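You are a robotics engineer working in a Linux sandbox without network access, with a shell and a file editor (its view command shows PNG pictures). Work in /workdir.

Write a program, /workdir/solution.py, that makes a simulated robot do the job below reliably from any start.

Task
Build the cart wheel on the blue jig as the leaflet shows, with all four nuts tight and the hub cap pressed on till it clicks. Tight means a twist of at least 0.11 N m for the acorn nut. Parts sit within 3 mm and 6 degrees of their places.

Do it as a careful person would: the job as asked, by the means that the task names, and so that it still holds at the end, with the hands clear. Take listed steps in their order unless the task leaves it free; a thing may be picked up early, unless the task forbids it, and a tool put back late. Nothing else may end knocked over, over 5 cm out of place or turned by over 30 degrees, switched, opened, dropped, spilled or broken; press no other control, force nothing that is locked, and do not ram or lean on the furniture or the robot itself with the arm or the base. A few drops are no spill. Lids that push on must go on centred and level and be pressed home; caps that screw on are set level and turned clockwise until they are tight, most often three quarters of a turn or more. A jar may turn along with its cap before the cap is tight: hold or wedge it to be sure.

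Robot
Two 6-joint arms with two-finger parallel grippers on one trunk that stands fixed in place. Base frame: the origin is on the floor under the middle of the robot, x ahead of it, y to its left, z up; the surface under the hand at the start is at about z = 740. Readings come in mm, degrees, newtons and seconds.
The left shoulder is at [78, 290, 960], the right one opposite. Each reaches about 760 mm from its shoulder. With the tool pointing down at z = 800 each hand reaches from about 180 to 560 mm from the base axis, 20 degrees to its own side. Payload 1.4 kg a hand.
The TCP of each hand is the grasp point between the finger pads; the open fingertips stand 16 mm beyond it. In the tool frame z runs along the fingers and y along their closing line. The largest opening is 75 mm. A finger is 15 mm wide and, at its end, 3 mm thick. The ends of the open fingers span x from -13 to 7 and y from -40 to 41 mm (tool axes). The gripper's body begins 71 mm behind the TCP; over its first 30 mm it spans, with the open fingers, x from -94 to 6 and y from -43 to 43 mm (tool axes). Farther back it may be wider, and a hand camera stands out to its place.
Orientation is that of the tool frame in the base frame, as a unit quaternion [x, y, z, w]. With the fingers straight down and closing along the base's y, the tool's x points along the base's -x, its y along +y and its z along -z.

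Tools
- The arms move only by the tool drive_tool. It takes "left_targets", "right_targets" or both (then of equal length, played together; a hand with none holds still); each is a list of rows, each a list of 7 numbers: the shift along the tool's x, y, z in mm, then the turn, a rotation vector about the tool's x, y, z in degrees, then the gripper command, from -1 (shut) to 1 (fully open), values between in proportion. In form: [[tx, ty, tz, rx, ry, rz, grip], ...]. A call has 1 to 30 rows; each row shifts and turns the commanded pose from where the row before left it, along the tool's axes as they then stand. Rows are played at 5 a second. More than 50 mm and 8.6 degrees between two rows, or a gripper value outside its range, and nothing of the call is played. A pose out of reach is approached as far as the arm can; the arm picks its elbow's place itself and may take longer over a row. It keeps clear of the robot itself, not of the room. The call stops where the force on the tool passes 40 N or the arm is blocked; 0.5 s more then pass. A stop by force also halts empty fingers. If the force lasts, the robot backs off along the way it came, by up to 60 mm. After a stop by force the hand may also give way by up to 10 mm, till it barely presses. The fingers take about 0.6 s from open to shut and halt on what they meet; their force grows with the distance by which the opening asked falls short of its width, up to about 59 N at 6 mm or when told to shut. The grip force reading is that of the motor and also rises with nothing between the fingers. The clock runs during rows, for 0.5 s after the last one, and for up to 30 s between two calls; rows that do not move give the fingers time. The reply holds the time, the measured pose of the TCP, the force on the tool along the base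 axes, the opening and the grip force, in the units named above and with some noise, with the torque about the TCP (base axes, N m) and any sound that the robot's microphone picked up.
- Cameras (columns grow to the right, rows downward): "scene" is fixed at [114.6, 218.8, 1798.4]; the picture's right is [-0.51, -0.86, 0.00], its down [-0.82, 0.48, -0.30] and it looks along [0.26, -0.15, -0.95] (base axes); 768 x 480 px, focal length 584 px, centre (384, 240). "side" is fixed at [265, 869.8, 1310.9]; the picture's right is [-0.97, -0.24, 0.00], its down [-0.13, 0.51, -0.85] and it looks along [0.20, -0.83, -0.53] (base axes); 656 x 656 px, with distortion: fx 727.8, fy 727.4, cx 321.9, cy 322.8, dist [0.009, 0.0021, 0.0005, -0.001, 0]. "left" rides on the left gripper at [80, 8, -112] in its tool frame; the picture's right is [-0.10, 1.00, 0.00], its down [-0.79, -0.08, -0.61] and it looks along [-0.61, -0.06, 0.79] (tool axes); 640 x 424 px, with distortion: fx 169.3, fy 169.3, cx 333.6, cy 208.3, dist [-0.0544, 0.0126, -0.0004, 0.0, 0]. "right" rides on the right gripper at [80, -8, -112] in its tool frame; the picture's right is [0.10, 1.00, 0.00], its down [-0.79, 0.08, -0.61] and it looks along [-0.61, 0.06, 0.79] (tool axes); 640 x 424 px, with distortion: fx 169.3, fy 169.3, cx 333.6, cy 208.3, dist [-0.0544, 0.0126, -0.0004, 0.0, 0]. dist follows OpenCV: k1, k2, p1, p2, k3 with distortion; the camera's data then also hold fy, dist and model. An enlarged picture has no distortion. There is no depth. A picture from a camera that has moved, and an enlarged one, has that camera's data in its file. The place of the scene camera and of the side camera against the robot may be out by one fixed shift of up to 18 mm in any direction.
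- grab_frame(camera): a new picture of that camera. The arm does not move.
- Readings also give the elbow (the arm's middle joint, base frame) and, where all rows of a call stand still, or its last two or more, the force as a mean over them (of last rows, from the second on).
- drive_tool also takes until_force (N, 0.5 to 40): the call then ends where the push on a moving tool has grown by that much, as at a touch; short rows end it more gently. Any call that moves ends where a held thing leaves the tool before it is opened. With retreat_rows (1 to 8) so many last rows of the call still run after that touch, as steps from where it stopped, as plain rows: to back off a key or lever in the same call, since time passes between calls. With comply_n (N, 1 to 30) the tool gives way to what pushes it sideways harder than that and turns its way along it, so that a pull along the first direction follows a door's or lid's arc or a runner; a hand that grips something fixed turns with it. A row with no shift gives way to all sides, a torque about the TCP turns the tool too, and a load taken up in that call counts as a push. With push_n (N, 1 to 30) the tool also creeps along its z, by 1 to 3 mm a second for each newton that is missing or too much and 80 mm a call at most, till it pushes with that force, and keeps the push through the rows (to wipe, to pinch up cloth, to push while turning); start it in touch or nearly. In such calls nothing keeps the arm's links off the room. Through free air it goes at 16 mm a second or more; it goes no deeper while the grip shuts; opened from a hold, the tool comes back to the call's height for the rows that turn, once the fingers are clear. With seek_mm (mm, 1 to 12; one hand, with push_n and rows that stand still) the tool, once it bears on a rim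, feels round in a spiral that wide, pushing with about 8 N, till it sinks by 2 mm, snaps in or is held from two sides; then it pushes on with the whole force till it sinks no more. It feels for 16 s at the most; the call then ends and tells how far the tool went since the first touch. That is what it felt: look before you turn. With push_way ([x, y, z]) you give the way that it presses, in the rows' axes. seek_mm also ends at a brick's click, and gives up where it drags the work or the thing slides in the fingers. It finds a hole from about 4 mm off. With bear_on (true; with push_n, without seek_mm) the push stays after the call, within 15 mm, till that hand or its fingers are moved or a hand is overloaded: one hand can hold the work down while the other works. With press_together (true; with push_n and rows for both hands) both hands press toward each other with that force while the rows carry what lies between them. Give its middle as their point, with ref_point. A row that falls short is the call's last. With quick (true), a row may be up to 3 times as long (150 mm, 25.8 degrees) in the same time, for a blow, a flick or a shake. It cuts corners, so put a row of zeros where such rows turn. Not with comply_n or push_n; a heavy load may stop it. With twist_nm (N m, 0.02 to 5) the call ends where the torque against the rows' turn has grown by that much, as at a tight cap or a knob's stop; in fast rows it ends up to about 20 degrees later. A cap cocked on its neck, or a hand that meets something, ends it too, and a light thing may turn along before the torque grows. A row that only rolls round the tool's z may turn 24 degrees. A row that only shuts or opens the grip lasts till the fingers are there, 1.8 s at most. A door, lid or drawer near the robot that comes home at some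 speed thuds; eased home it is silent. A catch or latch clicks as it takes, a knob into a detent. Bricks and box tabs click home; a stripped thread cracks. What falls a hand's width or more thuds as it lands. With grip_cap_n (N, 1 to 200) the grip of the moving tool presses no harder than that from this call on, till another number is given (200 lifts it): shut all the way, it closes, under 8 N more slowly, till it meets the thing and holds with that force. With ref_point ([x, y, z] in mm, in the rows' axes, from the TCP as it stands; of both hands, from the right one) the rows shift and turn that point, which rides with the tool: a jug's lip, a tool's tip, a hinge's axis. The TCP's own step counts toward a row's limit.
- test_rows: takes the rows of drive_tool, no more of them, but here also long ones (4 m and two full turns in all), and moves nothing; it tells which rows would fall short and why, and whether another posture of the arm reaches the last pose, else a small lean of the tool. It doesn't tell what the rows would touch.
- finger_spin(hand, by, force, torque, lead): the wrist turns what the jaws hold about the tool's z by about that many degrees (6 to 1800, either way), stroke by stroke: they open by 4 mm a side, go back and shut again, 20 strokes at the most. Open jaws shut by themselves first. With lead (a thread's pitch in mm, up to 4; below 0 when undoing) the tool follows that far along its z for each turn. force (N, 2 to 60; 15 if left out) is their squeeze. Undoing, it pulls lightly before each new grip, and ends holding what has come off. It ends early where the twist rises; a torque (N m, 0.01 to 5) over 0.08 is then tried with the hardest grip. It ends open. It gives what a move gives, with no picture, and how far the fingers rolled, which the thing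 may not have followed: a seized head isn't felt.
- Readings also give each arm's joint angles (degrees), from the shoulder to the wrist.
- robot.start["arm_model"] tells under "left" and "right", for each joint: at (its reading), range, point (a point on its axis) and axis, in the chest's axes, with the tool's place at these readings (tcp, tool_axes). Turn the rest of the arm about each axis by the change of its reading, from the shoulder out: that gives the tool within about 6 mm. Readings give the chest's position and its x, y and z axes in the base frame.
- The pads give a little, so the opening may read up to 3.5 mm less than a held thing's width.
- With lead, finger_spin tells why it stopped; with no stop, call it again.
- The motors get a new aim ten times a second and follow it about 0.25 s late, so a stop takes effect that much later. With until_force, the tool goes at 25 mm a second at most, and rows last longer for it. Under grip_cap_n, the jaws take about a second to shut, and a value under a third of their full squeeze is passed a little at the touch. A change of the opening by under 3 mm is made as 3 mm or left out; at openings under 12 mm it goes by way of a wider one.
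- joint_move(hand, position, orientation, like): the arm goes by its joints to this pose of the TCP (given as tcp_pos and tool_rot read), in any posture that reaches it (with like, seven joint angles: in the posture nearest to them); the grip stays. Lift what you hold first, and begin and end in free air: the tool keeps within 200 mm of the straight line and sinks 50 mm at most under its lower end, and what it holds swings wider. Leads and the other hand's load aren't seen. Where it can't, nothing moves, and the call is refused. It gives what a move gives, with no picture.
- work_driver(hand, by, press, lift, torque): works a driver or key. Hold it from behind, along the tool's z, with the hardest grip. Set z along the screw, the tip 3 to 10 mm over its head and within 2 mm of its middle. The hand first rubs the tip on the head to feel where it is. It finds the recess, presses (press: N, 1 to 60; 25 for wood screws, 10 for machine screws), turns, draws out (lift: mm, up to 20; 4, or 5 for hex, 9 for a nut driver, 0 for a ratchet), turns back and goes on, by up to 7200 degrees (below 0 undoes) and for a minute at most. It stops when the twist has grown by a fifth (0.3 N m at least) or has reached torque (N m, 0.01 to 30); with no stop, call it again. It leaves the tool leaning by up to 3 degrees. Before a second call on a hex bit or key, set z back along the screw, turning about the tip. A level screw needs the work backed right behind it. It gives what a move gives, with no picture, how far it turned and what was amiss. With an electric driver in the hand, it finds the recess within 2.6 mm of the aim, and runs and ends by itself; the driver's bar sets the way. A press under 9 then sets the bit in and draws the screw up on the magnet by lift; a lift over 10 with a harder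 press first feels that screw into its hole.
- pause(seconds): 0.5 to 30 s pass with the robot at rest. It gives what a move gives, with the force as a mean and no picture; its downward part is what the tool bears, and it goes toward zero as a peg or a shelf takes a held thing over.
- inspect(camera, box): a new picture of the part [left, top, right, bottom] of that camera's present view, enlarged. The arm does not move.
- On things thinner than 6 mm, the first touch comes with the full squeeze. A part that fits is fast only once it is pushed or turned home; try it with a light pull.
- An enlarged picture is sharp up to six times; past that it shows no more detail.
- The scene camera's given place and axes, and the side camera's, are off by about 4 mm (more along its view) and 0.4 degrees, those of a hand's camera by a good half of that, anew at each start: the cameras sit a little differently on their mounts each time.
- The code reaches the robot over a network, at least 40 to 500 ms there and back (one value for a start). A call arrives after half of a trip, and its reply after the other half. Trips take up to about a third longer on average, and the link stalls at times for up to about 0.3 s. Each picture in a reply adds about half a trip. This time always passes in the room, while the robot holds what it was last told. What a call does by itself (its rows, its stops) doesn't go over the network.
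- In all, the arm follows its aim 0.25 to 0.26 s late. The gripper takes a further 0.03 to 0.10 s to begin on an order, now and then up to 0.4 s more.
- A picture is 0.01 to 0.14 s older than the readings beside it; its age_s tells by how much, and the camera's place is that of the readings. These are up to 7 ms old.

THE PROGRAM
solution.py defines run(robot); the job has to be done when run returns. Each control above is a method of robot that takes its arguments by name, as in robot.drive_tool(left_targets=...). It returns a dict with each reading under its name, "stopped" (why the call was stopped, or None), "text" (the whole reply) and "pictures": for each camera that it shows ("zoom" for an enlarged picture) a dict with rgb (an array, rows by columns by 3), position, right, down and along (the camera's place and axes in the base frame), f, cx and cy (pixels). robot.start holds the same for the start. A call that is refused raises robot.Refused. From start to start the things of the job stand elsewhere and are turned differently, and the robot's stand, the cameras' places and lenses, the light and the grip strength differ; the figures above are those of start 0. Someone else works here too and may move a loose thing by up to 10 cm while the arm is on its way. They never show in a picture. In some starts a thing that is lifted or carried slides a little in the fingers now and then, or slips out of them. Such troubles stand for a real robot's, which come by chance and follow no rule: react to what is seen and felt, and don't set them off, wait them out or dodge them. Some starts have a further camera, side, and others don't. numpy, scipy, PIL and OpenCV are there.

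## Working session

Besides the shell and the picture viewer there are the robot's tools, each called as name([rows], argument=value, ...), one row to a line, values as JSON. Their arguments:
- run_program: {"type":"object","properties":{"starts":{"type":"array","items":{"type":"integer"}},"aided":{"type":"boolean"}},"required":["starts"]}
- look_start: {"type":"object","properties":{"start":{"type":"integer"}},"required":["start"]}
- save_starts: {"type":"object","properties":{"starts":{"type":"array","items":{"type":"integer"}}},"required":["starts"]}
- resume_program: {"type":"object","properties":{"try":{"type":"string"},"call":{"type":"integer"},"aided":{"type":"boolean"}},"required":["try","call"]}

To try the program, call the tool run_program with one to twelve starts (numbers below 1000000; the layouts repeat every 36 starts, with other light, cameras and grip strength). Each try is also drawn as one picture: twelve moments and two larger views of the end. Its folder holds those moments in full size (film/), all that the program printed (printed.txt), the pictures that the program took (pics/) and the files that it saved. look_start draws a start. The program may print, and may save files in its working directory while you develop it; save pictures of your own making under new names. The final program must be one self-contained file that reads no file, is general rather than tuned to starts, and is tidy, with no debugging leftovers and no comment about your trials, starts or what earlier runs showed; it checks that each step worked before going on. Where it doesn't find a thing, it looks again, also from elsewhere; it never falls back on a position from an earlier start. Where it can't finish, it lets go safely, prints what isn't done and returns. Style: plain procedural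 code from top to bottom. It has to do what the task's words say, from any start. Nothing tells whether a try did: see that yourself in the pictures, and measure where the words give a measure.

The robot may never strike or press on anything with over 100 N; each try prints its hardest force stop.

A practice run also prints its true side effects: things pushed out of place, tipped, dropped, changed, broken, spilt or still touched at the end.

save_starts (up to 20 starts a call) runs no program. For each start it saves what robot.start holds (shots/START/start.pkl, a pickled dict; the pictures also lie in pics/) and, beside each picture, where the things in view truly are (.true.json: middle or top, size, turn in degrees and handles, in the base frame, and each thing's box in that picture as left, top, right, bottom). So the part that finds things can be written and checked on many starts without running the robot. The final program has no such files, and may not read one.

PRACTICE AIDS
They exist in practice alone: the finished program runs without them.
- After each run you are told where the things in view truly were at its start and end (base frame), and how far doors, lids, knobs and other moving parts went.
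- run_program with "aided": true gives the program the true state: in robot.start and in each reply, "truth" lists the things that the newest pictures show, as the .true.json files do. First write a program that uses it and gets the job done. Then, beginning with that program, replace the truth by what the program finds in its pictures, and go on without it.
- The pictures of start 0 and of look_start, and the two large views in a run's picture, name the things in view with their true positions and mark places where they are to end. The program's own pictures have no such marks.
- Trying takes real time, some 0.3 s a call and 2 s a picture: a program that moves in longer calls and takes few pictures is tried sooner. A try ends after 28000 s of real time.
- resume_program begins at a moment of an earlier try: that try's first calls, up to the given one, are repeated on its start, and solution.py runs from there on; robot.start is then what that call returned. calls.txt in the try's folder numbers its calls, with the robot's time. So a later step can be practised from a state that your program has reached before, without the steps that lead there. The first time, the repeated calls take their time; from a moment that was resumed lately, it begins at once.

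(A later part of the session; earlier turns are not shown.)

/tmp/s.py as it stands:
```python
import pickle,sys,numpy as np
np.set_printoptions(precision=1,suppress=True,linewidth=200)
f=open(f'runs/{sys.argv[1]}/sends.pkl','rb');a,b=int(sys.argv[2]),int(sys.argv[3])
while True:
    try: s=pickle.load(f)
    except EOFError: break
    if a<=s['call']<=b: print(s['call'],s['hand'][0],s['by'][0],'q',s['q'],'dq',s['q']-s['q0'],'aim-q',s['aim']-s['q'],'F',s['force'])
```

```bash
cd /workdir; W=200 ./lg 067_start147 | grep -v "sight\|identify" | tail -42
```

```text
[415|636s] lead 13 [0.22 -0.14 4.9 0.5 0.17 -0.61] [-2.7 1.4 15.3]
[416|639s] JUMP [1.01 -0.14 4.16] 71.31
[422|644s] RESTS upper bearing [0.23 -0.1 4.78 0.52 0.4 -0.62] 0.95
[429|656s] press 5.00 [0.39 0.2 -1.01 -0.09 0.37 1.24] [0.8 -1.2 11.]
[430|658s] press 10.00 [-0.04 0.27 -2.38 -0.04 0.53 1.27] [-0.1 1. 13.9]
[431|661s] press 15.00 [-0.64 0.48 -7.87 0.1 0.81 1.22] [1.4 -0.7 17.4]
[432|663s] press 20.00 [-3.07 0.84 -11.07 0.3 1.22 1.18] [0.3 0.4 22.9]
[436|667s] PRESSED upper bearing [-0.08 0.02 0.14 0.08 0.21 -0.62] 0.97
[436|667s] CHECKPOINT 8 real 1077 cpu 88
[436|667s] STEP 8 ('tyre', (0, 0))
[436|667s] grasp tyre ((-1.420111500110713), 'left', (15), 12, 1)
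[438|675s] find_again tyre 0.95 188 [-0.55 -0.58 -2.11 0.35 0.46 -0.]
[438|675s] grasp tyre ((-1.4169764977951824), 'left', (15), 12, 1)
[440|678s] find_again tyre 0.94 184 [0.41 0.05 0.21 0.41 0.44 0.]
[442|680s] find_again tyre 0.98 160 [0.58 -0.47 0.24 0.55 0.54 0.]
[447|687s] at grasp [0.92 0.15 -0.02]
[448|689s] closed 38.40 [1.86 0.15 0.36] [-0.7 -0.8 2.1]
[450|691s] in hand 38.40 0.99 148 [4.6 2.5 0.48 0.22 -0.1 0.] [-0.9 0.5 -6.9]
[459|705s] line 3 5.34 [0.58 0.8 0. 0.21 0.48 -0.]
[461|705s] line 0 4.52 [0.78 0.58 0. 0.1 0.53 -0.]
[464|708s] enter [1.73 0.33 30.71 0.17 0.8 1.9] [-1.3 0.2 -2.1]
[467|713s] enter [0.28 1.13 20.58 0.49 1.63 1.87] [0.9 -0.9 -1.5]
[470|717s] lead 1 [-0.62 0.75 10.85 0.14 1.22 1.84] [0.8 -0.6 2.9]
[475|724s] RESTS tyre [-0.44 0.21 -0.21 -0.11 0.05 1.86] 0.94
[475|724s] CHECKPOINT 9 real 1171 cpu 94
[475|724s] STEP 9 ('white rim half', (0, 0))
[475|724s] grasp white rim half ((-6.80271443439783), 'right', (-30), 0, -1)
[477|732s] find_again white rim half 0.95 327 [-2.05 0.02 -10.92 -1.05 0.88 -0.65]
[477|732s] grasp white rim half ((-6.814872598804128), 'right', (-30), 0, -1)
[479|736s] find_again white rim half 0.95 341 [-0.04 1.83 -0.12 -1.04 0.85 0.07]
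[482|740s] find_again white rim half 0.92 346 [-0.4 1.1 0.62 -0.77 0.84 0.1]
[488|748s] at grasp [3.76 -5.6 -4.11]
[490|752s] closed 7.40 [-1.13 -5.95 -3.84] [-3.8 0.3 2.3]
[492|754s] in hand 7.40 0.95 321 [3.95 -3.36 -5.53 -0.67 3.98 -4.46] [0.6 0.9 -4.3]
[494|764s] >> stopped in row 16 (right hand): the held thing left the tool; the commanded pose is now the measured one
[494|764s] SLIP [513.25 54.01 856.45]
[502|784s] >> left hand out of reach, approached as far as the arm can: row 1 (row 1: the arm can't take that pose from this posture; short by 12.0 mm and 1.0 degrees)
[504|788s] >> right hand out of reach, approached as far as the arm can: row 13 (row 13: the arm would meet the other arm; short by 25.0 mm and 2.0 degrees)
[504|788s] TROUBLE the right arm is stuck
[504|788s] CHECKPOINT trouble real 1250 cpu 106
the white rim half has slipped out of the fingers
TROUBLE 9 Trouble('the right arm is stuck')
```

```bash
cd /workdir; python /tmp/s.py 067_start147 478 504; for d in runs/0[4-6]*; do [ -f $d/log.txt ] && awk -v d=${d#runs/} '/STEP/{w=($0~/white/)} w&&/at grasp/{a=$0} w&&/in hand/{print d, a, $0} w&&/SLIP/{print d,$0}' $d/log.txt; done | sed 's/  */ /g; s/\[ /[/g; s/ \]/]/g; s/\[[0-9]*|[0-9]*s\]//g' | cut -c1-130 | tail -75
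```

```text
478 r follow q [-3.8 57.  74.7 29.  59.1 31.8] dq [ 1.8  5.2 -1.3 -5.  -0.   2.3] aim-q [ 0.4  1.8 -1.1 -1.  -0.6  0.6] F [-7.8 -0.8  1.8]
480 r follow q [-2.4 59.4 74.  26.8 59.3 32.9] dq [ 1.4  2.4 -0.7 -2.2  0.2  1.1] aim-q [ 0.5  2.  -1.6 -0.9  1.1  0.8] F [-6.5  0.1  1.5]
481 r nudge q [-2.5 59.3 74.  26.8 60.  33.5] dq [-0.  -0.1 -0.  -0.1  0.7  0.6] aim-q [ 0.   0.2 -0.4 -0.1  0.9  0.7] F [1.9 0.1 0. ]
483 r nudge q [-2.1 59.3 74.  26.6 61.1 33.5] dq [ 0.4 -0.   0.  -0.2  1.1  0. ] aim-q [ 1.   0.2 -0.4 -1.2  1.7 -0.1] F [ 1.4 -3.8  3.4]
484 r nudge q [-2.  59.3 74.  26.6 61.2 33.5] dq [ 0.  -0.  -0.   0.   0.1  0. ] aim-q [ 1.2  0.2 -0.4 -1.3  1.8 -0.1] F [-1.7 -2.6  2.6]
485 r nudge q [-2.  59.2 74.  26.6 61.3 33.6] dq [ 0.  -0.   0.   0.   0.1  0.1] aim-q [ 1.3  0.2 -0.4 -1.4  1.9 -0.1] F [-0.6 -3.4  4.4]
486 r nudge q [-1.8 59.1 74.1 26.5 61.7 33.6] dq [ 0.2 -0.1  0.  -0.1  0.4  0. ] aim-q [ 1.3  0.3 -0.5 -1.3  1.6 -0.1] F [ 4.  -2.8  2.9]
487 r nudge q [-1.8 59.1 74.  26.6 61.6 33.6] dq [ 0.   0.  -0.   0.1 -0.1  0. ] aim-q [ 1.2  0.2 -0.4 -1.5 -0.6 -0.1] F [ 0.3 -3.4  2.2]
488 r nudge q [-0.8 59.1 74.  26.  61.6 33.6] dq [ 1.  -0.   0.  -0.7  0.  -0. ] aim-q [ 0.2  0.2 -0.4 -0.8 -0.7 -0.1] F [ 2.8 -0.3  0. ]
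489 r follow q [-1.9 60.3 73.7 25.2 59.8 33.5] dq [-1.1  1.2 -0.4 -0.8 -1.8 -0.1] aim-q [-0.6  2.1 -1.7 -0.5 -0.3 -0.9] F [-6.   1.1  1.7]
490 r set_fingers q [-1.9 60.4 73.6 24.8 59.2 33.2] dq [-0.   0.  -0.1 -0.4 -0.5 -0.3] aim-q [-0.6  2.1 -1.6 -0.1  0.3 -0.6] F [-3.8  0.3  2.3]
491 r follow q [-2.  58.  73.2 28.3 59.1 33. ] dq [-0.1 -2.3 -0.4  3.5 -0.1 -0.2] aim-q [-0.3 -2.7 -1.3  0.1 -1.5 -0.4] F [ 0.6  0.9 -4.3]
493 l follow q [ 3.2 26.2 98.4 27.7 89.2 -1. ] dq [-14.  -24.6  36.7 -25.9   0.2  -4.4] aim-q [-0.5 -2.5  1.8 -1.4 -0.6 -1. ] F [ 6.1 -1.  -0.1]
494 r follow q [27.4 31.6 99.  11.1 75.9 69.7] dq [ 29.5 -26.4  26.  -17.1  16.8  36.7] aim-q [0. 0. 0. 0. 0. 0.] F [-0.8 -0.1 -0.5]
495 r set_fingers q [27.5 31.6 99.  11.1 75.9 69.7] dq [ 0.1  0.  -0.  -0.   0.   0. ] aim-q [-0.1 -0.   0.   0.  -0.  -0. ] F [ 0.7  0.3 -0.4]
496 r follow q [ 26.4  24.3 101.1  16.   75.7  68.6] dq [-1.1 -7.3  2.1  4.9 -0.2 -1.1] aim-q [-0.5 -2.   1.3  0.7 -1.  -0.8] F [ 3.2  2.8 -1.1]
497 r follow q [-15.4   5.3 108.3  56.5  88.6 -14.1] dq [-41.8 -19.    7.2  40.5  12.9 -82.7] aim-q [-0.6 -1.5  1.4  0.5  0.8 -1. ] F [ 3.6  0.1 -0.5]
498 l follow q [ 33.6  58.3  22.3  70.2 105.1  29.9] dq [ 30.5  32.1 -76.2  42.7  15.9  30.8] aim-q [ 0.8 -7.5 14.7 -6.7  1.8  0.1] F [-3.8  3.1 -1.2]
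503 l follow q [ 33.5  59.5  19.3  72.  105.1  29.8] dq [-0.2  1.2 -3.   1.8  0.  -0.1] aim-q [-0.1 -0.1  0.4 -0.1 -0.   0. ] F [-1.9 -0.2  0.1]
504 r follow q [ 26.8  29.4  72.7  52.6 101.8  25.1] dq [ 42.4  24.2 -35.7  -4.   13.1  39.3] aim-q [  7.6  22.  -37.4  12.6   6.3   6.8] F [-4.6 -3.9 -1.8]
044_start2  at grasp [0.46 0.92 -4.71 0.32 0.11 1.27]  in hand 7.40 0.89 301 [1.64 -2.5 -4.73 -1.62 2.68 -1.25] [0.3 0.2 -4.2]
044_start4  at grasp [1.28 -0.03 -5.01 -1.01 -0.72 -0.89]  in hand 7.80 0.96 310 [-0.09 2.88 -3.53 -1.2 1.88 1.18] [-0.1 -1.2 -4.7
044_start9  at grasp [0.79 -0.3 -5.45 1.92 -0.03 1.]  in hand 7.30 0.94 301 [1.67 -2.58 -5.3 -1.82 2.91 -3.17] [0.3 0.7 -4.]
046_start10  at grasp [-0.08 1.75 -5.06]  in hand 7.60 0.92 305 [1.01 -1.87 -4.96 -1.07 3.44 -3.03] [0.5 -0.3 -4.2]
046_start11  at grasp [0.17 -0.87 -5.19]  in hand 7.80 0.94 309 [-0.69 4.25 -3.7 0.06 2.44 3.54] [-0.4 -0.2 -5.]
046_start14  at grasp [-0.71 -0.21 -5.24]  in hand 7.80 0.97 306 [-0.21 2.95 -4.41 -1.53 2.66 2.83] [0.2 -0.7 -4.6]
046_start16  at grasp [-0.43 -0.29 -5.14]  in hand 8.00 0.94 316 [3.92 -3.63 -4.44 -1.11 2.23 -5.73] [-0.5 0.7 -3.5]
046_start18  at grasp [-1.17 0.41 -4.98]  in hand 7.70 0.95 314 [2.27 -2.19 -4.7 0.04 3.69 -6.57] [1.2 -0.1 -4.8]
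046_start2  at grasp [-0.19 -0.76 -6.05]  in hand 7.60 0.92 303 [2.29 -3.17 -5.87 -2.65 2.73 -2.88] [-0.6 0.3 -4.7]
046_start3  at grasp [-0.43 -2.35 -5.99]  in hand 7.50 0.95 331 [5.07 -4.15 -1.94 0.56 1.63 -5.4] [0.4 0.1 -4.8]
046_start4  at grasp [0.54 -0.15 -4.85]  in hand 7.30 0.96 309 [-0.87 2.97 -9.74 -0.15 6.53 1.25] [0.5 0.2 -4.9]
046_start6  at grasp [-0.51 0.51 -5.19]  in hand 6.80 0.95 308 [1.46 -2.53 -1.98 -0.29 1.24 -1.99] [-1.6 -0.1 -4.8]
046_start7  at grasp [-0.99 -0.59 -4.88]  in hand 7.70 0.95 311 [-0.41 2.78 -5.63 -1.17 3.53 3.17] [-1.2 0.2 -4.4]
046_start8  at grasp [-0.48 -1.19 -6.02]  in hand 7.00 0.96 300 [1.47 -2.25 -4.68 -1.45 2.58 -0.85] [-0.2 0.4 -4.9]
052_start37  at grasp [0.05 0.02 -5.28]  in hand 7.80 0.96 311 [-0.28 2.83 -3.74 -1.26 2.12 3.3] [0.1 -1.3 -4.8]
052_start39  at grasp [-0.78 0.19 -4.68]  in hand 8.20 0.95 311 [0.35 4.76 -3.2 -1.35 1.48 3.12] [0. -1. -4.3]
052_start42  at grasp [-0.97 -0.38 -5.26]  in hand 6.80 0.96 300 [1.83 -3.24 -3.73 -1.6 1.8 -2.25] [-0.9 0.2 -3.6]
052_start44  at grasp [-0.37 2.12 -4.81]  in hand 7.10 0.92 304 [1.27 -2.09 -6.88 -2.3 3.9 -2.33] [-0.9 1.1 -4.1]
052_start45  at grasp [0.3 0.89 -5.05]  in hand 7.00 0.93 305 [1.6 -3.05 -5.47 -2.32 3.04 -3.46] [0.1 0.5 -3.2]
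052_start48  at grasp [0.07 -0.71 -4.05]  in hand 7.60 0.94 310 [2.77 -3.32 -4.87 -2.01 2.29 -3.15] [0.5 1.4 -5.2]
052_start49  at grasp [-0.63 -0.15 -5.37]  in hand 8.10 0.93 305 [0.15 -4.43 -3.53 0.62 1.79 -3.25] [0.4 -0.3 -5.]
052_start51  at grasp [-0.67 -0.49 -4.92]  in hand 7.70 0.96 312 [-0.43 3.18 -4.15 -0.97 2.46 1.89] [-0.8 -1.8 -4.1]
052_start52  at grasp [-0.12 0.16 -5.05]  in hand 7.40 0.93 300 [1.7 -2.5 -2.94 -0.65 1.74 -2.25] [-0.1 0.8 -4.9]
052_start53  at grasp [0.13 0.86 -5.03]  in hand 8.00 0.96 310 [2.98 -2.72 -3.41 -0.1 2.35 -4.59] [-0.9 0.5 -4.7]
052_start55  at grasp [-1.49 0.96 -4.8]  in hand 8.00 0.95 313 [4.19 -3.89 -3.67 -0.94 1.78 -4.71] [-0.2 -0.1 -3.9]
052_start55  SLIP [612.21 -128.89 860.71]
052_start55  at grasp [-1.55 -0.73 -5.64]  in hand 8.00 0.95 310 [3.4 -3.48 -3.07 -0.95 1.27 -4.3] [0.2 0.8 -4.7]
058_start108  at grasp [-0.34 0.1 -5.19]  in hand 8.00 0.95 309 [0.1 -4. -3.78 0.88 1.94 -3.41] [-0.1 0.2 -4.4]
058_start109  at grasp [-0.82 -0.37 -4.27]  in hand 7.30 0.93 309 [-0.73 2.48 -4.78 -1.4 3.2 1.57] [0.5 -0.2 -4.6]
058_start110  at grasp [-0.55 -0.81 -5.79]  in hand 7.50 0.95 304 [2.41 -3.02 -6.21 -2.37 3.21 -3.2] [-0.3 -1. -4.6]
058_start112  at grasp [-0.24 0.01 -4.55]  in hand 7.80 0.95 311 [-0.27 3.56 -5.04 -0.9 3.15 2.88] [-1.1 -0.5 -3.4]
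058_start113  at grasp [0.54 0.31 -4.9]  in hand 7.20 0.94 306 [-0.8 2.74 -5.46 -0.98 3.69 1.41] [0.4 -0.2 -3.8]
058_start115  at grasp [0.17 0.13 -4.82]  in hand 7.80 0.96 309 [-0.1 2.95 -4.3 -1.21 2.41 2.5] [-0.2 -2. -5.]
058_start118  at grasp [-0.28 -0.53 -5.65]  in hand 7.10 0.94 303 [-2.6 -7.39 -2.69 1.39 0.96 -7.12] [-0.2 0.5 -4.6]
058_start119  at grasp [-0.15 -1.38 -4.57]  in hand 7.80 0.94 310 [-0.36 3.89 -3.1 -0.41 1.78 3.57] [-0.9 0.7 -4.4]
058_start121  SLIP [599.05 -150.12 782.38]
058_start121  at grasp [-0.36 1.63 -5.34]  in hand 6.50 0.72 319 [3.68 -3.54 -4.91 -1.21 3.05 -3.6] [-0.5 0.1 -3.9]
058_start122  at grasp [-0.4 -0.51 -4.35]  in hand 8.00 0.97 313 [-0.06 2.71 -3.9 -1.91 2.2 3.57] [0.5 0.2 -5.]
058_start125  at grasp [0.2 -0.48 -5.42]  in hand 7.20 0.95 310 [1.87 -2.6 -4.02 -1.61 1.77 -0.99] [-0.4 0.6 -4.1]
058_start126  at grasp [-0.01 -0.17 -5.48]  in hand 8.00 0.93 316 [2.65 -2.64 -3.52 -0.39 2.15 -4.68] [1. 1.3 -5.2]
061_start1028  at grasp [-0.52 -1.43 -5.84]  in hand 7.90 0.92 312 [2.76 -2.73 -5.22 -1.17 2.92 -4.97] [-0.9 1.2 -4.1]
061_start1032  at grasp [0.15 -1.7 -5.48]  in hand 7.40 0.94 306 [2.83 -3.8 -4.88 -2.52 1.94 -2.57] [0.3 1.1 -4.7]
061_start1035  at grasp [0.32 -1.54 -4.74]  in hand 7.00 0.95 308 [-0.76 2.01 -4.78 -1.49 3.17 1.66] [-0.6 -0.1 -3.7]
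061_start1038  at grasp [-0.87 0.49 -5.26]  in hand 7.00 0.95 311 [-0.76 2.58 -5.92 -0.9 3.73 1.56] [-0.1 -1. -4.6]
061_start1040  at grasp [0.32 0.18 -5.5]  in hand 7.30 0.94 308 [2.14 -3.12 -6.34 -2.53 3.31 -3.84] [0.4 1.2 -4.1]
061_start1041  at grasp [-0.95 0.22 -5.06]  in hand 6.60 0.96 314 [2.09 -3.6 -2.35 -0.28 1.28 -3.7] [1.4 1.1 -4.5]
061_start1042  at grasp [0.46 -0.32 -4.85]  in hand 7.40 0.96 307 [-0.68 3.63 -3.8 -0.62 2.37 2.66] [-0.4 -0.7 -3.9]
061_start1043  at grasp [-0.15 0.12 -5.15]  in hand 7.60 0.96 311 [-0.45 4.33 -4.68 -0.37 2.93 3.31] [0.2 0. -4.9]
061_start33  at grasp [-0.78 -0.7 -5.86]  in hand 6.80 0.96 303 [2.11 -3.42 -2.77 -0.85 1.2 -4.35] [-0.4 -0.2 -3.1]
061_start34  at grasp [-0.48 0.19 -5.23]  in hand 7.20 0.90 311 [-0.69 3.78 -4.35 -0.48 2.68 2.48] [-0.6 -0.3 -5.]
061_start69  at grasp [0.22 -0.43 -5.93]  in hand 6.70 0.93 311 [2.01 -3.14 -1.97 0.14 1.02 -3.63] [0.7 0.1 -3.3]
061_start70  at grasp [-0.03 -0.27 -4.7]  in hand 7.10 0.97 306 [-0.73 2.7 -3.8 -0.87 2.45 1.54] [-0.6 0.3 -5.7]
065_start131  at grasp [-0.05 -0.81 -4.54]  in hand 6.80 0.96 309 [-0.9 2.9 -3.03 -0.67 1.81 1.41] [0.2 -0.3 -5.]
065_start132  at grasp [-1.8 0.03 -5.45]  in hand 7.70 0.94 306 [1.63 -2.44 -7.87 -2.64 4.57 -4.87] [1.5 0.5 -3.6]
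065_start133  at grasp [-2.64 -0.35 -5.98]  in hand 7.90 0.94 314 [3.09 -2.96 -3.28 0.2 2.51 -6.33] [0. 0.6 -4.6]
065_start134  at grasp [0.95 0.13 -5.46]  in hand 8.20 0.88 312 [3.82 -3.65 -3.5 -0.87 1.69 -5.19] [-0.1 -0.1 -5.]
065_start34  at grasp [0.45 -0.55 -4.93]  in hand 7.00 0.88 311 [-0.88 2.92 -5.12 -0.75 3.38 0.41] [-0.4 -1. -5.5]
065_start69  at grasp [1.52 -2.18 -6.36]  in hand 6.70 0.94 307 [3.89 -6.48 -2.31 -1.74 0.18 -4.75] [0.6 0.2 -4.9]
066_start131  at grasp [0.7 0.29 -4.78]  in hand 6.80 0.96 308 [-1.21 2.53 -3.79 -0.64 2.69 2.07] [-0.9 -0.2 -4.6]
066_start132  at grasp [0.11 -0.16 -5.32]  in hand 7.80 0.94 310 [2.47 -2.97 -4.73 -1.59 2.43 -4.88] [1. 1. -4.4]
066_start133  at grasp [-0.53 -0.26 -5.49]  in hand 7.70 0.94 312 [2.65 -2.37 -5.58 -0.5 3.91 -5.64] [-0.2 1.7 -3.9]
066_start69  at grasp [1.55 -0.87 -5.65]  in hand 6.70 0.92 305 [2.78 -4.84 -1.55 -0.12 0.7 -3.87] [0.5 0.2 -4.6]
067_start144  at grasp [-1.4 -0.97 -5.8]  in hand 7.80 0.94 308 [-0.24 -4.3 -4.3 0.31 2.62 -3.82] [-0.2 0.1 -4.4]
067_start145  at grasp [0.29 -0.75 -5.04]  in hand 7.50 0.96 309 [-0.61 3.3 -4.55 -0.51 2.86 2.58] [-0.7 -0.2 -4.9]
067_start146  at grasp [-0.67 0.6 -5.]  in hand 8.20 0.95 311 [2.2 -2.42 -2.79 0.04 2.05 -4.59] [0.5 0.3 -5.1]
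067_start147  at grasp [3.76 -5.6 -4.11]  in hand 7.40 0.95 321 [3.95 -3.36 -5.53 -0.67 3.98 -4.46] [0.6 0.9 -4.3]
067_start147  SLIP [513.25 54.01 856.45]
067_start148  at grasp [-1.69 0.24 -5.25]  in hand 7.50 0.97 312 [-0.62 3.31 -5.74 -0.34 3.79 1.4] [-1.4 0.7 -4.3]
067_start149  at grasp [-0.05 1.03 -5.15]  in hand 7.40 0.97 308 [-0.75 3.12 -5.12 -0.84 3.46 2.1] [-1. -0.7 -5.5]
067_start150  at grasp [-0.22 -0.81 -6.07]  in hand 6.60 0.95 299 [1.34 -2.7 -7.38 -2.69 4.05 -1.66] [1.4 0.4 -4.3]
067_start151  at grasp [-0.05 -0.86 -4.37]  in hand 7.90 0.93 309 [-0.18 2.84 -3.08 -1.7 1.63 3.24] [1. -1. -4.3]
067_start152  at grasp [-1.71 -1.78 -6.41]  in hand 7.40 0.89 302 [1.8 -3. -6.52 -2.66 3.5 -4.53] [0.2 0. -4.6]
067_start153  at grasp [-1.26 0.03 -5.33]  in hand 7.60 0.94 307 [1.74 -2.53 -6.36 -2.1 3.55 -5.47] [-0.5 -0.4 -4.6]
067_start154  at grasp [-0.92 0.4 -5.17]  in hand 7.00 0.95 313 [-2.93 -8.53 -1.2 -0.15 0.4 -8.73] [-0.4 1.2 -5.3]
067_start155  at grasp [-1.33 1.37 -5.73]  in hand 8.10 0.96 303 [0.05 5.56 -1.67 -1.69 0.74 6.73] [-0.1 -0.9 -4.6]
```

```bash
cd /workdir; grep -h "slipped" runs/0[3-6]*/printed.txt | sort | uniq -c; grep -l "slipped" runs/0[3-6]*/printed.txt | while read f; do echo $f $(grep -h slipped $f | grep -v washer | sed 's/ has slipped.*//' | tr '\n' ';'); done | awk 'NF>1'
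```

```text
      1 the fallen washer has slipped out of the fingers
      2 the lower bearing has slipped out of the fingers
      4 the red rim half has slipped out of the fingers
      2 the spacer has slipped out of the fingers
      2 the tyre has slipped out of the fingers
      4 the upper bearing has slipped out of the fingers
     19 the washer has slipped out of the fingers
      4 the white rim half has slipped out of the fingers
runs/042_start10/printed.txt the upper bearing;
runs/044_start10/printed.txt the white rim half;
runs/044_start16/printed.txt the tyre;
runs/052_start39/printed.txt the red rim half;
runs/052_start41/printed.txt the spacer;
runs/052_start55/printed.txt the white rim half;
runs/055_start41/printed.txt the spacer;
runs/058_start121/printed.txt the white rim half;
runs/058_start122/printed.txt the red rim half;
runs/059_start20/printed.txt the upper bearing;
runs/059_start30/printed.txt the red rim half;
runs/061_start70/printed.txt the lower bearing;
runs/065_start132/printed.txt the lower bearing;the red rim half;the tyre;
runs/066_start131/printed.txt the upper bearing;
runs/067_start147/printed.txt the white rim half;
runs/067_start154/printed.txt the upper bearing;
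```

```bash
cd /workdir; cat src/p1_geom.py src/p3_vision.py
```

```text
"""Builds the cart wheel on the blue jig. Lengths are in mm, angles in degrees, forces in N."""
import itertools
from collections import namedtuple
from contextlib import suppress

import cv2
import numpy as np
from numpy.linalg import inv, norm
from scipy.linalg import block_diag
from scipy.spatial import ConvexHull
from scipy.spatial.transform import Rotation

cv2.setNumThreads(1)

TABLE = 740.0
SIDE = {'left': 1, 'right': -1}
OTHER = {'left': 'right', 'right': 'left'}
RAD = np.pi / 180

world = {}      # the robot, the jig, the loose parts and the parts that are built in
arms = {}       # what is known of each arm


class Trouble(Exception):
    """A step that cannot be finished."""


class Slip(Trouble):
    """A held part has left the fingers."""


# ---------------------------------------------------------------- geometry

def rx(a):
    c, s = np.cos(a * RAD), np.sin(a * RAD)
    return np.array([[1, 0, 0], [0, c, -s], [0, s, c]])


def ry(a):
    c, s = np.cos(a * RAD), np.sin(a * RAD)
    return np.array([[c, 0, s], [0, 1, 0], [-s, 0, c]])


def rz(a):
    c, s = np.cos(a * RAD), np.sin(a * RAD)
    return np.array([[c, -s, 0], [s, c, 0], [0, 0, 1]])


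def pose(rot=None, at=(0, 0, 0)):
    out = np.eye(4)
    out[:3, 3] = at
    if rot is not None:
        out[:3, :3] = rot
    return out


def shift(x=0.0, y=0.0, z=0.0):
    return pose(at=(x, y, z))


def apply(frame, points):
    return np.asarray(points, float) @ frame[:3, :3].T + frame[:3, 3]


def twist(six):
    return pose(Rotation.from_rotvec(six[3:], degrees=True).as_matrix(), six[:3])


def untwist(frame):
    return np.r_[frame[:3, 3], Rotation.from_matrix(frame[:3, :3]).as_rotvec(degrees=True)]


def unit(v):
    return v / (norm(v, axis=-1, keepdims=True) + 1e-12)


def wrap(angle, period=360.0):
    return (angle + period / 2) % period - period / 2


def yaw_of(frame):
    """Turn about the vertical, for upright parts and for hands whose closing line is level."""
    return np.arctan2(-frame[0, 1], frame[1, 1]) / RAD


def pointing(yaw, tilt):
    """Fingers down, their tips leaning by tilt towards the heading yaw."""
    return rz(yaw) @ ry(180 - tilt)


def blend(a, b, share):
    step = untwist(inv(a) @ b)
    return a @ twist(step * share)


# ---------------------------------------------------------------- seeing

def camera_frame(picture):
    u, _, v = np.linalg.svd(np.array([picture['right'], picture['down'], picture['along']]).T)
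    return pose(u @ v, picture['position'])


def pixels(view, points):
    """Array positions of points given in the camera's frame."""
    return points[..., :2] / np.maximum(points[..., 2:], 1.0) * view['f'] + view['centre']


def look(hand, point, span):
    """An enlarged picture, about span wide at the point; None if the point is out of sight."""
    arm = arms[hand]
    lens = arm['lens']
    seen = apply(inv(hand_pose(hand) @ arm['mount']), point)
    ray = seen[:2] / max(seen[2], 1.0)
    r2 = min(ray @ ray, 4.0)
    middle = ray * (1 + lens['k'][0] * r2 + lens['k'][1] * r2 ** 2) * lens['f'] + lens['centre']
    if not ((middle > 0) & (middle < lens['size'])).all():
        return None
    half = lens['size'] / 2 * np.clip(span * lens['f'] * norm(seen) / seen[2] ** 2 / lens['size'][0], 1 / 6, 0.99)
    middle = np.clip(middle, half, lens['size'] - half)
    return picture_of(hand, [int(v) for v in (*(middle - half), *(middle + half))])


def picture_of(hand, box):
    arm = arms[hand]
    picture = world['robot'].inspect(camera=hand, box=box)['pictures']['zoom']
    return {'hand': hand, 'pose': hand_pose(hand), 'mount': arm['mount'], 'width': arm['width'], 'slopes': {},
            'rgb': picture['rgb'], 'f': picture['f'], 'centre': np.array([picture['cx'], picture['cy']]) - 0.5}


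def eye_of(view):
    return view['pose'] @ view['mount']


def in_picture(view, spots, border=3):
    return ((spots > border) & (spots < np.array(view['rgb'].shape[1::-1]) - 1 - border)).all(-1)


def sample(image, spots):
    spots = spots.astype('f4')
    return cv2.remap(image, spots[..., 0], spots[..., 1], cv2.INTER_LINEAR)


def slopes(view, blur):
    if blur not in view['slopes']:
        image = cv2.GaussianBlur(np.sqrt(view['rgb'].astype('f4') + 8) * 16, (0, 0), blur)
        view['slopes'][blur] = (cv2.Sobel(image, -1, 1, 0, scale=blur / 8), cv2.Sobel(image, -1, 0, 1, scale=blur / 8))
    return view['slopes'][blur]


def contrast(view, blur, spots, normals):
    """Strength of the picture's edges at the spots, as far as they run square to the normals."""
    gx, gy = (sample(image, spots) for image in slopes(view, blur))
    nx, ny = normals[..., :1].astype('f4'), normals[..., 1:].astype('f4')
    return np.maximum(norm(gx * nx + gy * ny, axis=-1) - 0.7 * norm(gy * nx - gx * ny, axis=-1), 0)


def outline(shape, eye, spacing):
    """Points and tangents along a shape's edges, seen from the eye (all in the shape's frame)."""
    points, tangents = [], []
    for x, y, r, z in shape['rings']:
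        n = int(np.clip(2 * np.pi * r / spacing, 10, 120))
        a = (np.arange(n) + 0.5) * 2 * np.pi / n
        points.append(np.c_[x + r * np.cos(a), y + r * np.sin(a), np.full(n, z)])
        tangents.append(np.c_[-np.sin(a), np.cos(a), np.zeros(n)])
    for x, y, *profile in shape['profiles']:
        (r, z), (dr, dz) = np.transpose(profile[:-1]), np.diff(profile, axis=0).T
        n = int(np.clip(2 * np.pi * r.mean() / spacing, 10, 120))
        a = (np.arange(n)[:, None] + 0.5) * 2 * np.pi / n
        facing = ((eye[0] - x) * np.cos(a) + (eye[1] - y) * np.sin(a) - r) * dz - (eye[2] - z) * dr > 0
        turn, corner = np.nonzero(facing[:, 1:] != facing[:, :-1])
        a, r, z = a[turn, 0], r[corner + 1], z[corner + 1]
        points.append(np.c_[x + r * np.cos(a), y + r * np.sin(a), z])
        tangents.append(np.c_[-np.sin(a), np.cos(a), np.zeros(len(a))])
    lines = list(shape['lines'])
    for x, y, r, low, high in shape['sides']:
        towards = np.arctan2(eye[1] - y, eye[0] - x)
        aside = np.arccos(min(1, r / np.hypot(eye[0] - x, eye[1] - y)))
        for a in (towards - aside, towards + aside):
            lines.append([np.array([x + r * np.cos(a), y + r * np.sin(a), z]) for z in (low, high)])
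    for x, y, z, r in shape['balls']:
        away = np.array([x, y, z]) - eye
        right = unit(np.cross(away, [0, 0, 1]))
        up = unit(np.cross(right, away))
        a = np.linspace(0.2, np.pi - 0.2, int(np.clip(np.pi * r / spacing, 5, 30)))[:, None]
        points.append([x, y, z] + r * (np.cos(a) * right + np.sin(a) * up))
        tangents.append(np.cos(a) * up - np.sin(a) * right)
    for a, b in lines:
        n = int(np.clip(norm(b - a) / spacing, 2, 24))
        points.append(a + (np.arange(n)[:, None] + 1) / (n + 1) * (b - a))
        tangents.append(np.tile(unit(b - a), (n, 1)))
    return np.vstack(points), np.vstack(tangents)


def hidden(points, eye, shape, margin):
    """Which points the shape, grown by the margin, hides from the eye (all in the shape's frame)."""
    way = eye - points + 1e-7
    out = np.zeros(len(points), bool)
    if shape['tubes']:
        x, y, inner, outer, low, high = np.array(shape['tubes'], float).T
        ox, oy, dx, dy, dz = points[:, :1] - x, points[:, 1:2] - y, way[:, :1], way[:, 1:2], way[:, 2:]
        flat = dx ** 2 + dy ** 2
        middle = -(ox * dx + oy * dy) / flat
        nearest = ox ** 2 + oy ** 2 - middle ** 2 * flat
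        half = np.sqrt(np.maximum((outer + margin) ** 2 - nearest, 0) / flat)
        a, b = (low - margin - points[:, 2:]) / dz, (high + margin - points[:, 2:]) / dz
        enter = np.maximum(np.maximum(np.minimum(a, b), middle - half), 0)
        leave = np.minimum(np.minimum(np.maximum(a, b), middle + half), 1)
        farthest = nearest + flat * np.maximum((enter - middle) ** 2, (leave - middle) ** 2)
        out |= ((leave > enter) & ((inner == 0) | (farthest > (inner - margin) ** 2))).any(1)
    for planes in shape['hulls']:
        rate = way @ planes[:, :3].T
        cross = (margin - planes[:, 3] - points @ planes[:, :3].T) / rate
        out |= np.where(rate > 0, cross, 1).min(1) > np.where(rate < 0, cross, 0).max(1)
    return out


def place_of(thing, views=()):
    """A thing's pose. That of a held thing is kept against its hand."""
    if not thing['holder']:
        return thing['pose']
    own = [view['pose'] for view in views if view['hand'] == thing['holder']]
    return (own[0] if own else hand_pose(thing['holder'])) @ thing['pose']


def body_of(thing, views=()):
    """The frame in which a thing's shape is given."""
    return place_of(thing, views) @ thing['shape']['frame']


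def visible_edges(view, thing, views, screens, spacing=7):
    """World points, pixel places and pixel normals of the edges of a thing that the view shows."""
    eye, place = eye_of(view), body_of(thing, views)
    local_eye = apply(inv(place), eye[:3, 3])
    points, tangents = outline(thing['shape'], local_eye, spacing * norm(local_eye) / view['f'])
    shown = ~hidden(points, local_eye, thing['shape'], -0.2)
    points, tangents = apply(place, points[shown]), tangents[shown] @ place[:3, :3].T
    seen = apply(inv(eye), points)
    spots = pixels(view, seen)
    shown = in_picture(view, spots) & (seen[:, 2] > 20)
    for other in screens:
        if other is not thing and shown.any():
            back = inv(body_of(other, views))
            shown[shown] = ~hidden(apply(back, points[shown]), apply(back, eye[:3, 3]), other['shape'],
                                   other['shape']['margin'])
    along = unit(pixels(view, seen + 0.05 * tangents @ eye[:3, :3]) - spots)[shown]
    return points[shown], spots[shown], np.c_[-along[:, 1], along[:, 0]]


def nearest_edges(view, spots, normals, reach):
    """Distance along each normal to the likeliest edge, and how sure that edge is."""
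    steps = np.arange(-2 * reach - 2, 2 * reach + 3) / 2
    blur = 1.0 if reach < 5 else 1.5 if reach < 10 else 2.5
    g = contrast(view, blur, spots[:, None] + steps[:, None] * normals[:, None], normals[:, None])
    peak = (g[:, 1:-1] >= g[:, 2:]) & (g[:, 1:-1] > g[:, :-2])
    score = peak * np.minimum(g[:, 1:-1], 10) * np.exp(-0.85 * (steps[1:-1] / reach) ** 2)
    rows, best = np.arange(len(g)), score.argmax(1) + 1
    before, top, after = g[rows, best - 1], g[rows, best], g[rows, best + 1]
    distance = steps[best] + 0.25 * np.clip((before - after) / (before - 2 * top + after - 1e-9), -1, 1)
    return distance, np.clip(top / 2.2 - 0.6, 0, 1) * peak.any(1)


def pose_rows(frame, points, pull):
    """Change of the pixel distances for a small twist of the frame that carries the points."""
    pull = pull @ frame[:3, :3]
    return np.hstack([pull, np.cross(apply(inv(frame), points), pull) * RAD])


def fit(views, things, free, screens=(), reaches=(10, 6, 3, 2, 2)):
    """Lays the things' edges on those of the views.

    free lists (view or thing, six spreads): these poses are corrected in place. Each thing and each view is told
    as 'match' which share of its edges was found, and as 'count' how many were in sight.
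    """
    before = [item['pose'].copy() for item, _ in free]
    spreads = block_diag(*(np.diag(spread) if np.ndim(spread) == 1 else spread for _, spread in free))
    firm = inv(spreads @ spreads.T + 1e-6 * np.eye(len(spreads)))
    screens = [*things, *screens, *(fingers_of(view) for view in views)]
    for reach in reaches:
        found = []
        for view, thing in itertools.product(views, things):
            others = [s for s in screens if not (s['kind'] == thing['kind'] == 'fingers')]
            points, spots, normals = visible_edges(view, thing, views, others)
            if not len(points):
                continue
            eye = eye_of(view)
            seen = apply(inv(eye), points)
            pull = np.c_[normals, -(normals * seen[:, :2]).sum(1) / seen[:, 2]] * view['f'] / seen[:, 2:]
            pull = pull @ eye[:3, :3].T
            rows = np.zeros((len(points), len(firm)))
            for k, (item, _) in enumerate(free):
                if item is thing:
                    rows[:, 6 * k:6 * k + 6] = pose_rows(place_of(thing, views), points, pull)
                elif 'hand' in item:
                    sign = int(item['hand'] == thing['holder']) - int(item is view)
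                    rows[:, 6 * k:6 * k + 6] = sign * pose_rows(item['pose'], points, pull)
            owners = np.tile([id(view), id(thing)], (len(points), 1))
            found.append((rows, *nearest_edges(view, spots, normals, reach), owners))
        if not found:
            break
        rows, distance, sure, owners = (np.concatenate(column) for column in zip(*found))
        back = -np.concatenate([untwist(inv(start) @ item['pose']) for start, (item, _) in zip(before, free)])
        step, scale = np.zeros(len(firm)), max(reach / 3, 0.8)
        for _ in range(6):
            weight = 0.3 * sure / (1 + ((distance - rows @ step) / scale) ** 2) ** 2 / scale ** 2
            step = np.linalg.solve(rows.T @ (rows * weight[:, None]) + firm, rows.T @ (weight * distance) + firm @ back)
        for k, (item, _) in enumerate(free):
            item['pose'] = item['pose'] @ twist(step[6 * k:6 * k + 6])
    for item in (*views, *things):
        good = (sure * (abs(distance - rows @ step) < 1.3))[(owners == id(item)).any(1)] if found else []
        item['count'], item['match'] = len(good), float(np.sum(good) / max(len(good), 8))


def sweep(views, things, shifts, screens=(), blur=2.0):
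    """How well the things' edges show in the views for each of the shifts (world axes)."""
    total, count = np.zeros(len(shifts)), 0
    screens = [*things, *screens, *(fingers_of(view) for view in views if things[0]['kind'] != 'fingers')]
    for view in views:
        edges = [visible_edges(view, thing, views, screens) for thing in things]
        points, _, normals = (np.vstack(column) for column in zip(*edges))
        keep = np.linspace(0, len(points) - 1, min(len(points), 90)).astype(int)
        count += len(keep)
        back = inv(eye_of(view))
        for first in range(0, len(shifts) if len(keep) else 0, 2000):
            spots = pixels(view, apply(back, points[keep]) + shifts[first:first + 2000, None] @ back[:3, :3].T)
            total[first:first + 2000] += np.minimum(contrast(view, blur, spots, normals[keep]) / 6, 1).sum(1)
    return total / max(count, 12)


def grid(*axes):
    """Shifts on a grid; each axis is (direction, reach, step)."""
    ranges = [np.arange(-int(reach / step), int(reach / step) + 1) * step for _, reach, step in axes]
    return np.stack(np.meshgrid(*ranges), -1).reshape(-1, len(axes)) @ np.array([way for way, _, _ in axes], float)


def level_grid(reach, step):
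    return grid(((1, 0, 0), reach, step), ((0, 1, 0), reach, step))


def across_grid(view, point, reach, step):
    """Shifts square to the ray from the view's eye to the point."""
    ray = unit(point - eye_of(view)[:3, 3])
    right = unit(np.cross(ray, eye_of(view)[:3, 1]))
    return grid((right, reach, step), (np.cross(ray, right), reach, step))


def best_shift(views, things, shifts, screens=(), blur=2.0):
    scores = sweep(views, things, shifts, screens, blur) - 0.04 * norm(shifts, axis=1) / norm(shifts, axis=1).max()
    return shift(*shifts[scores.argmax()]), scores.max()


def on_plane(view, spots, height):
    """Where the rays through the spots meet the level plane at that height."""
    eye = eye_of(view)
    spots = np.atleast_2d(spots)
    rays = np.c_[(spots - view['centre']) / view['f'], np.ones(len(spots))] @ eye[:3, :3].T
    return eye[:3, 3] + rays * (height - eye[2, 3]) / np.minimum(rays[:, 2:], -0.05)
```

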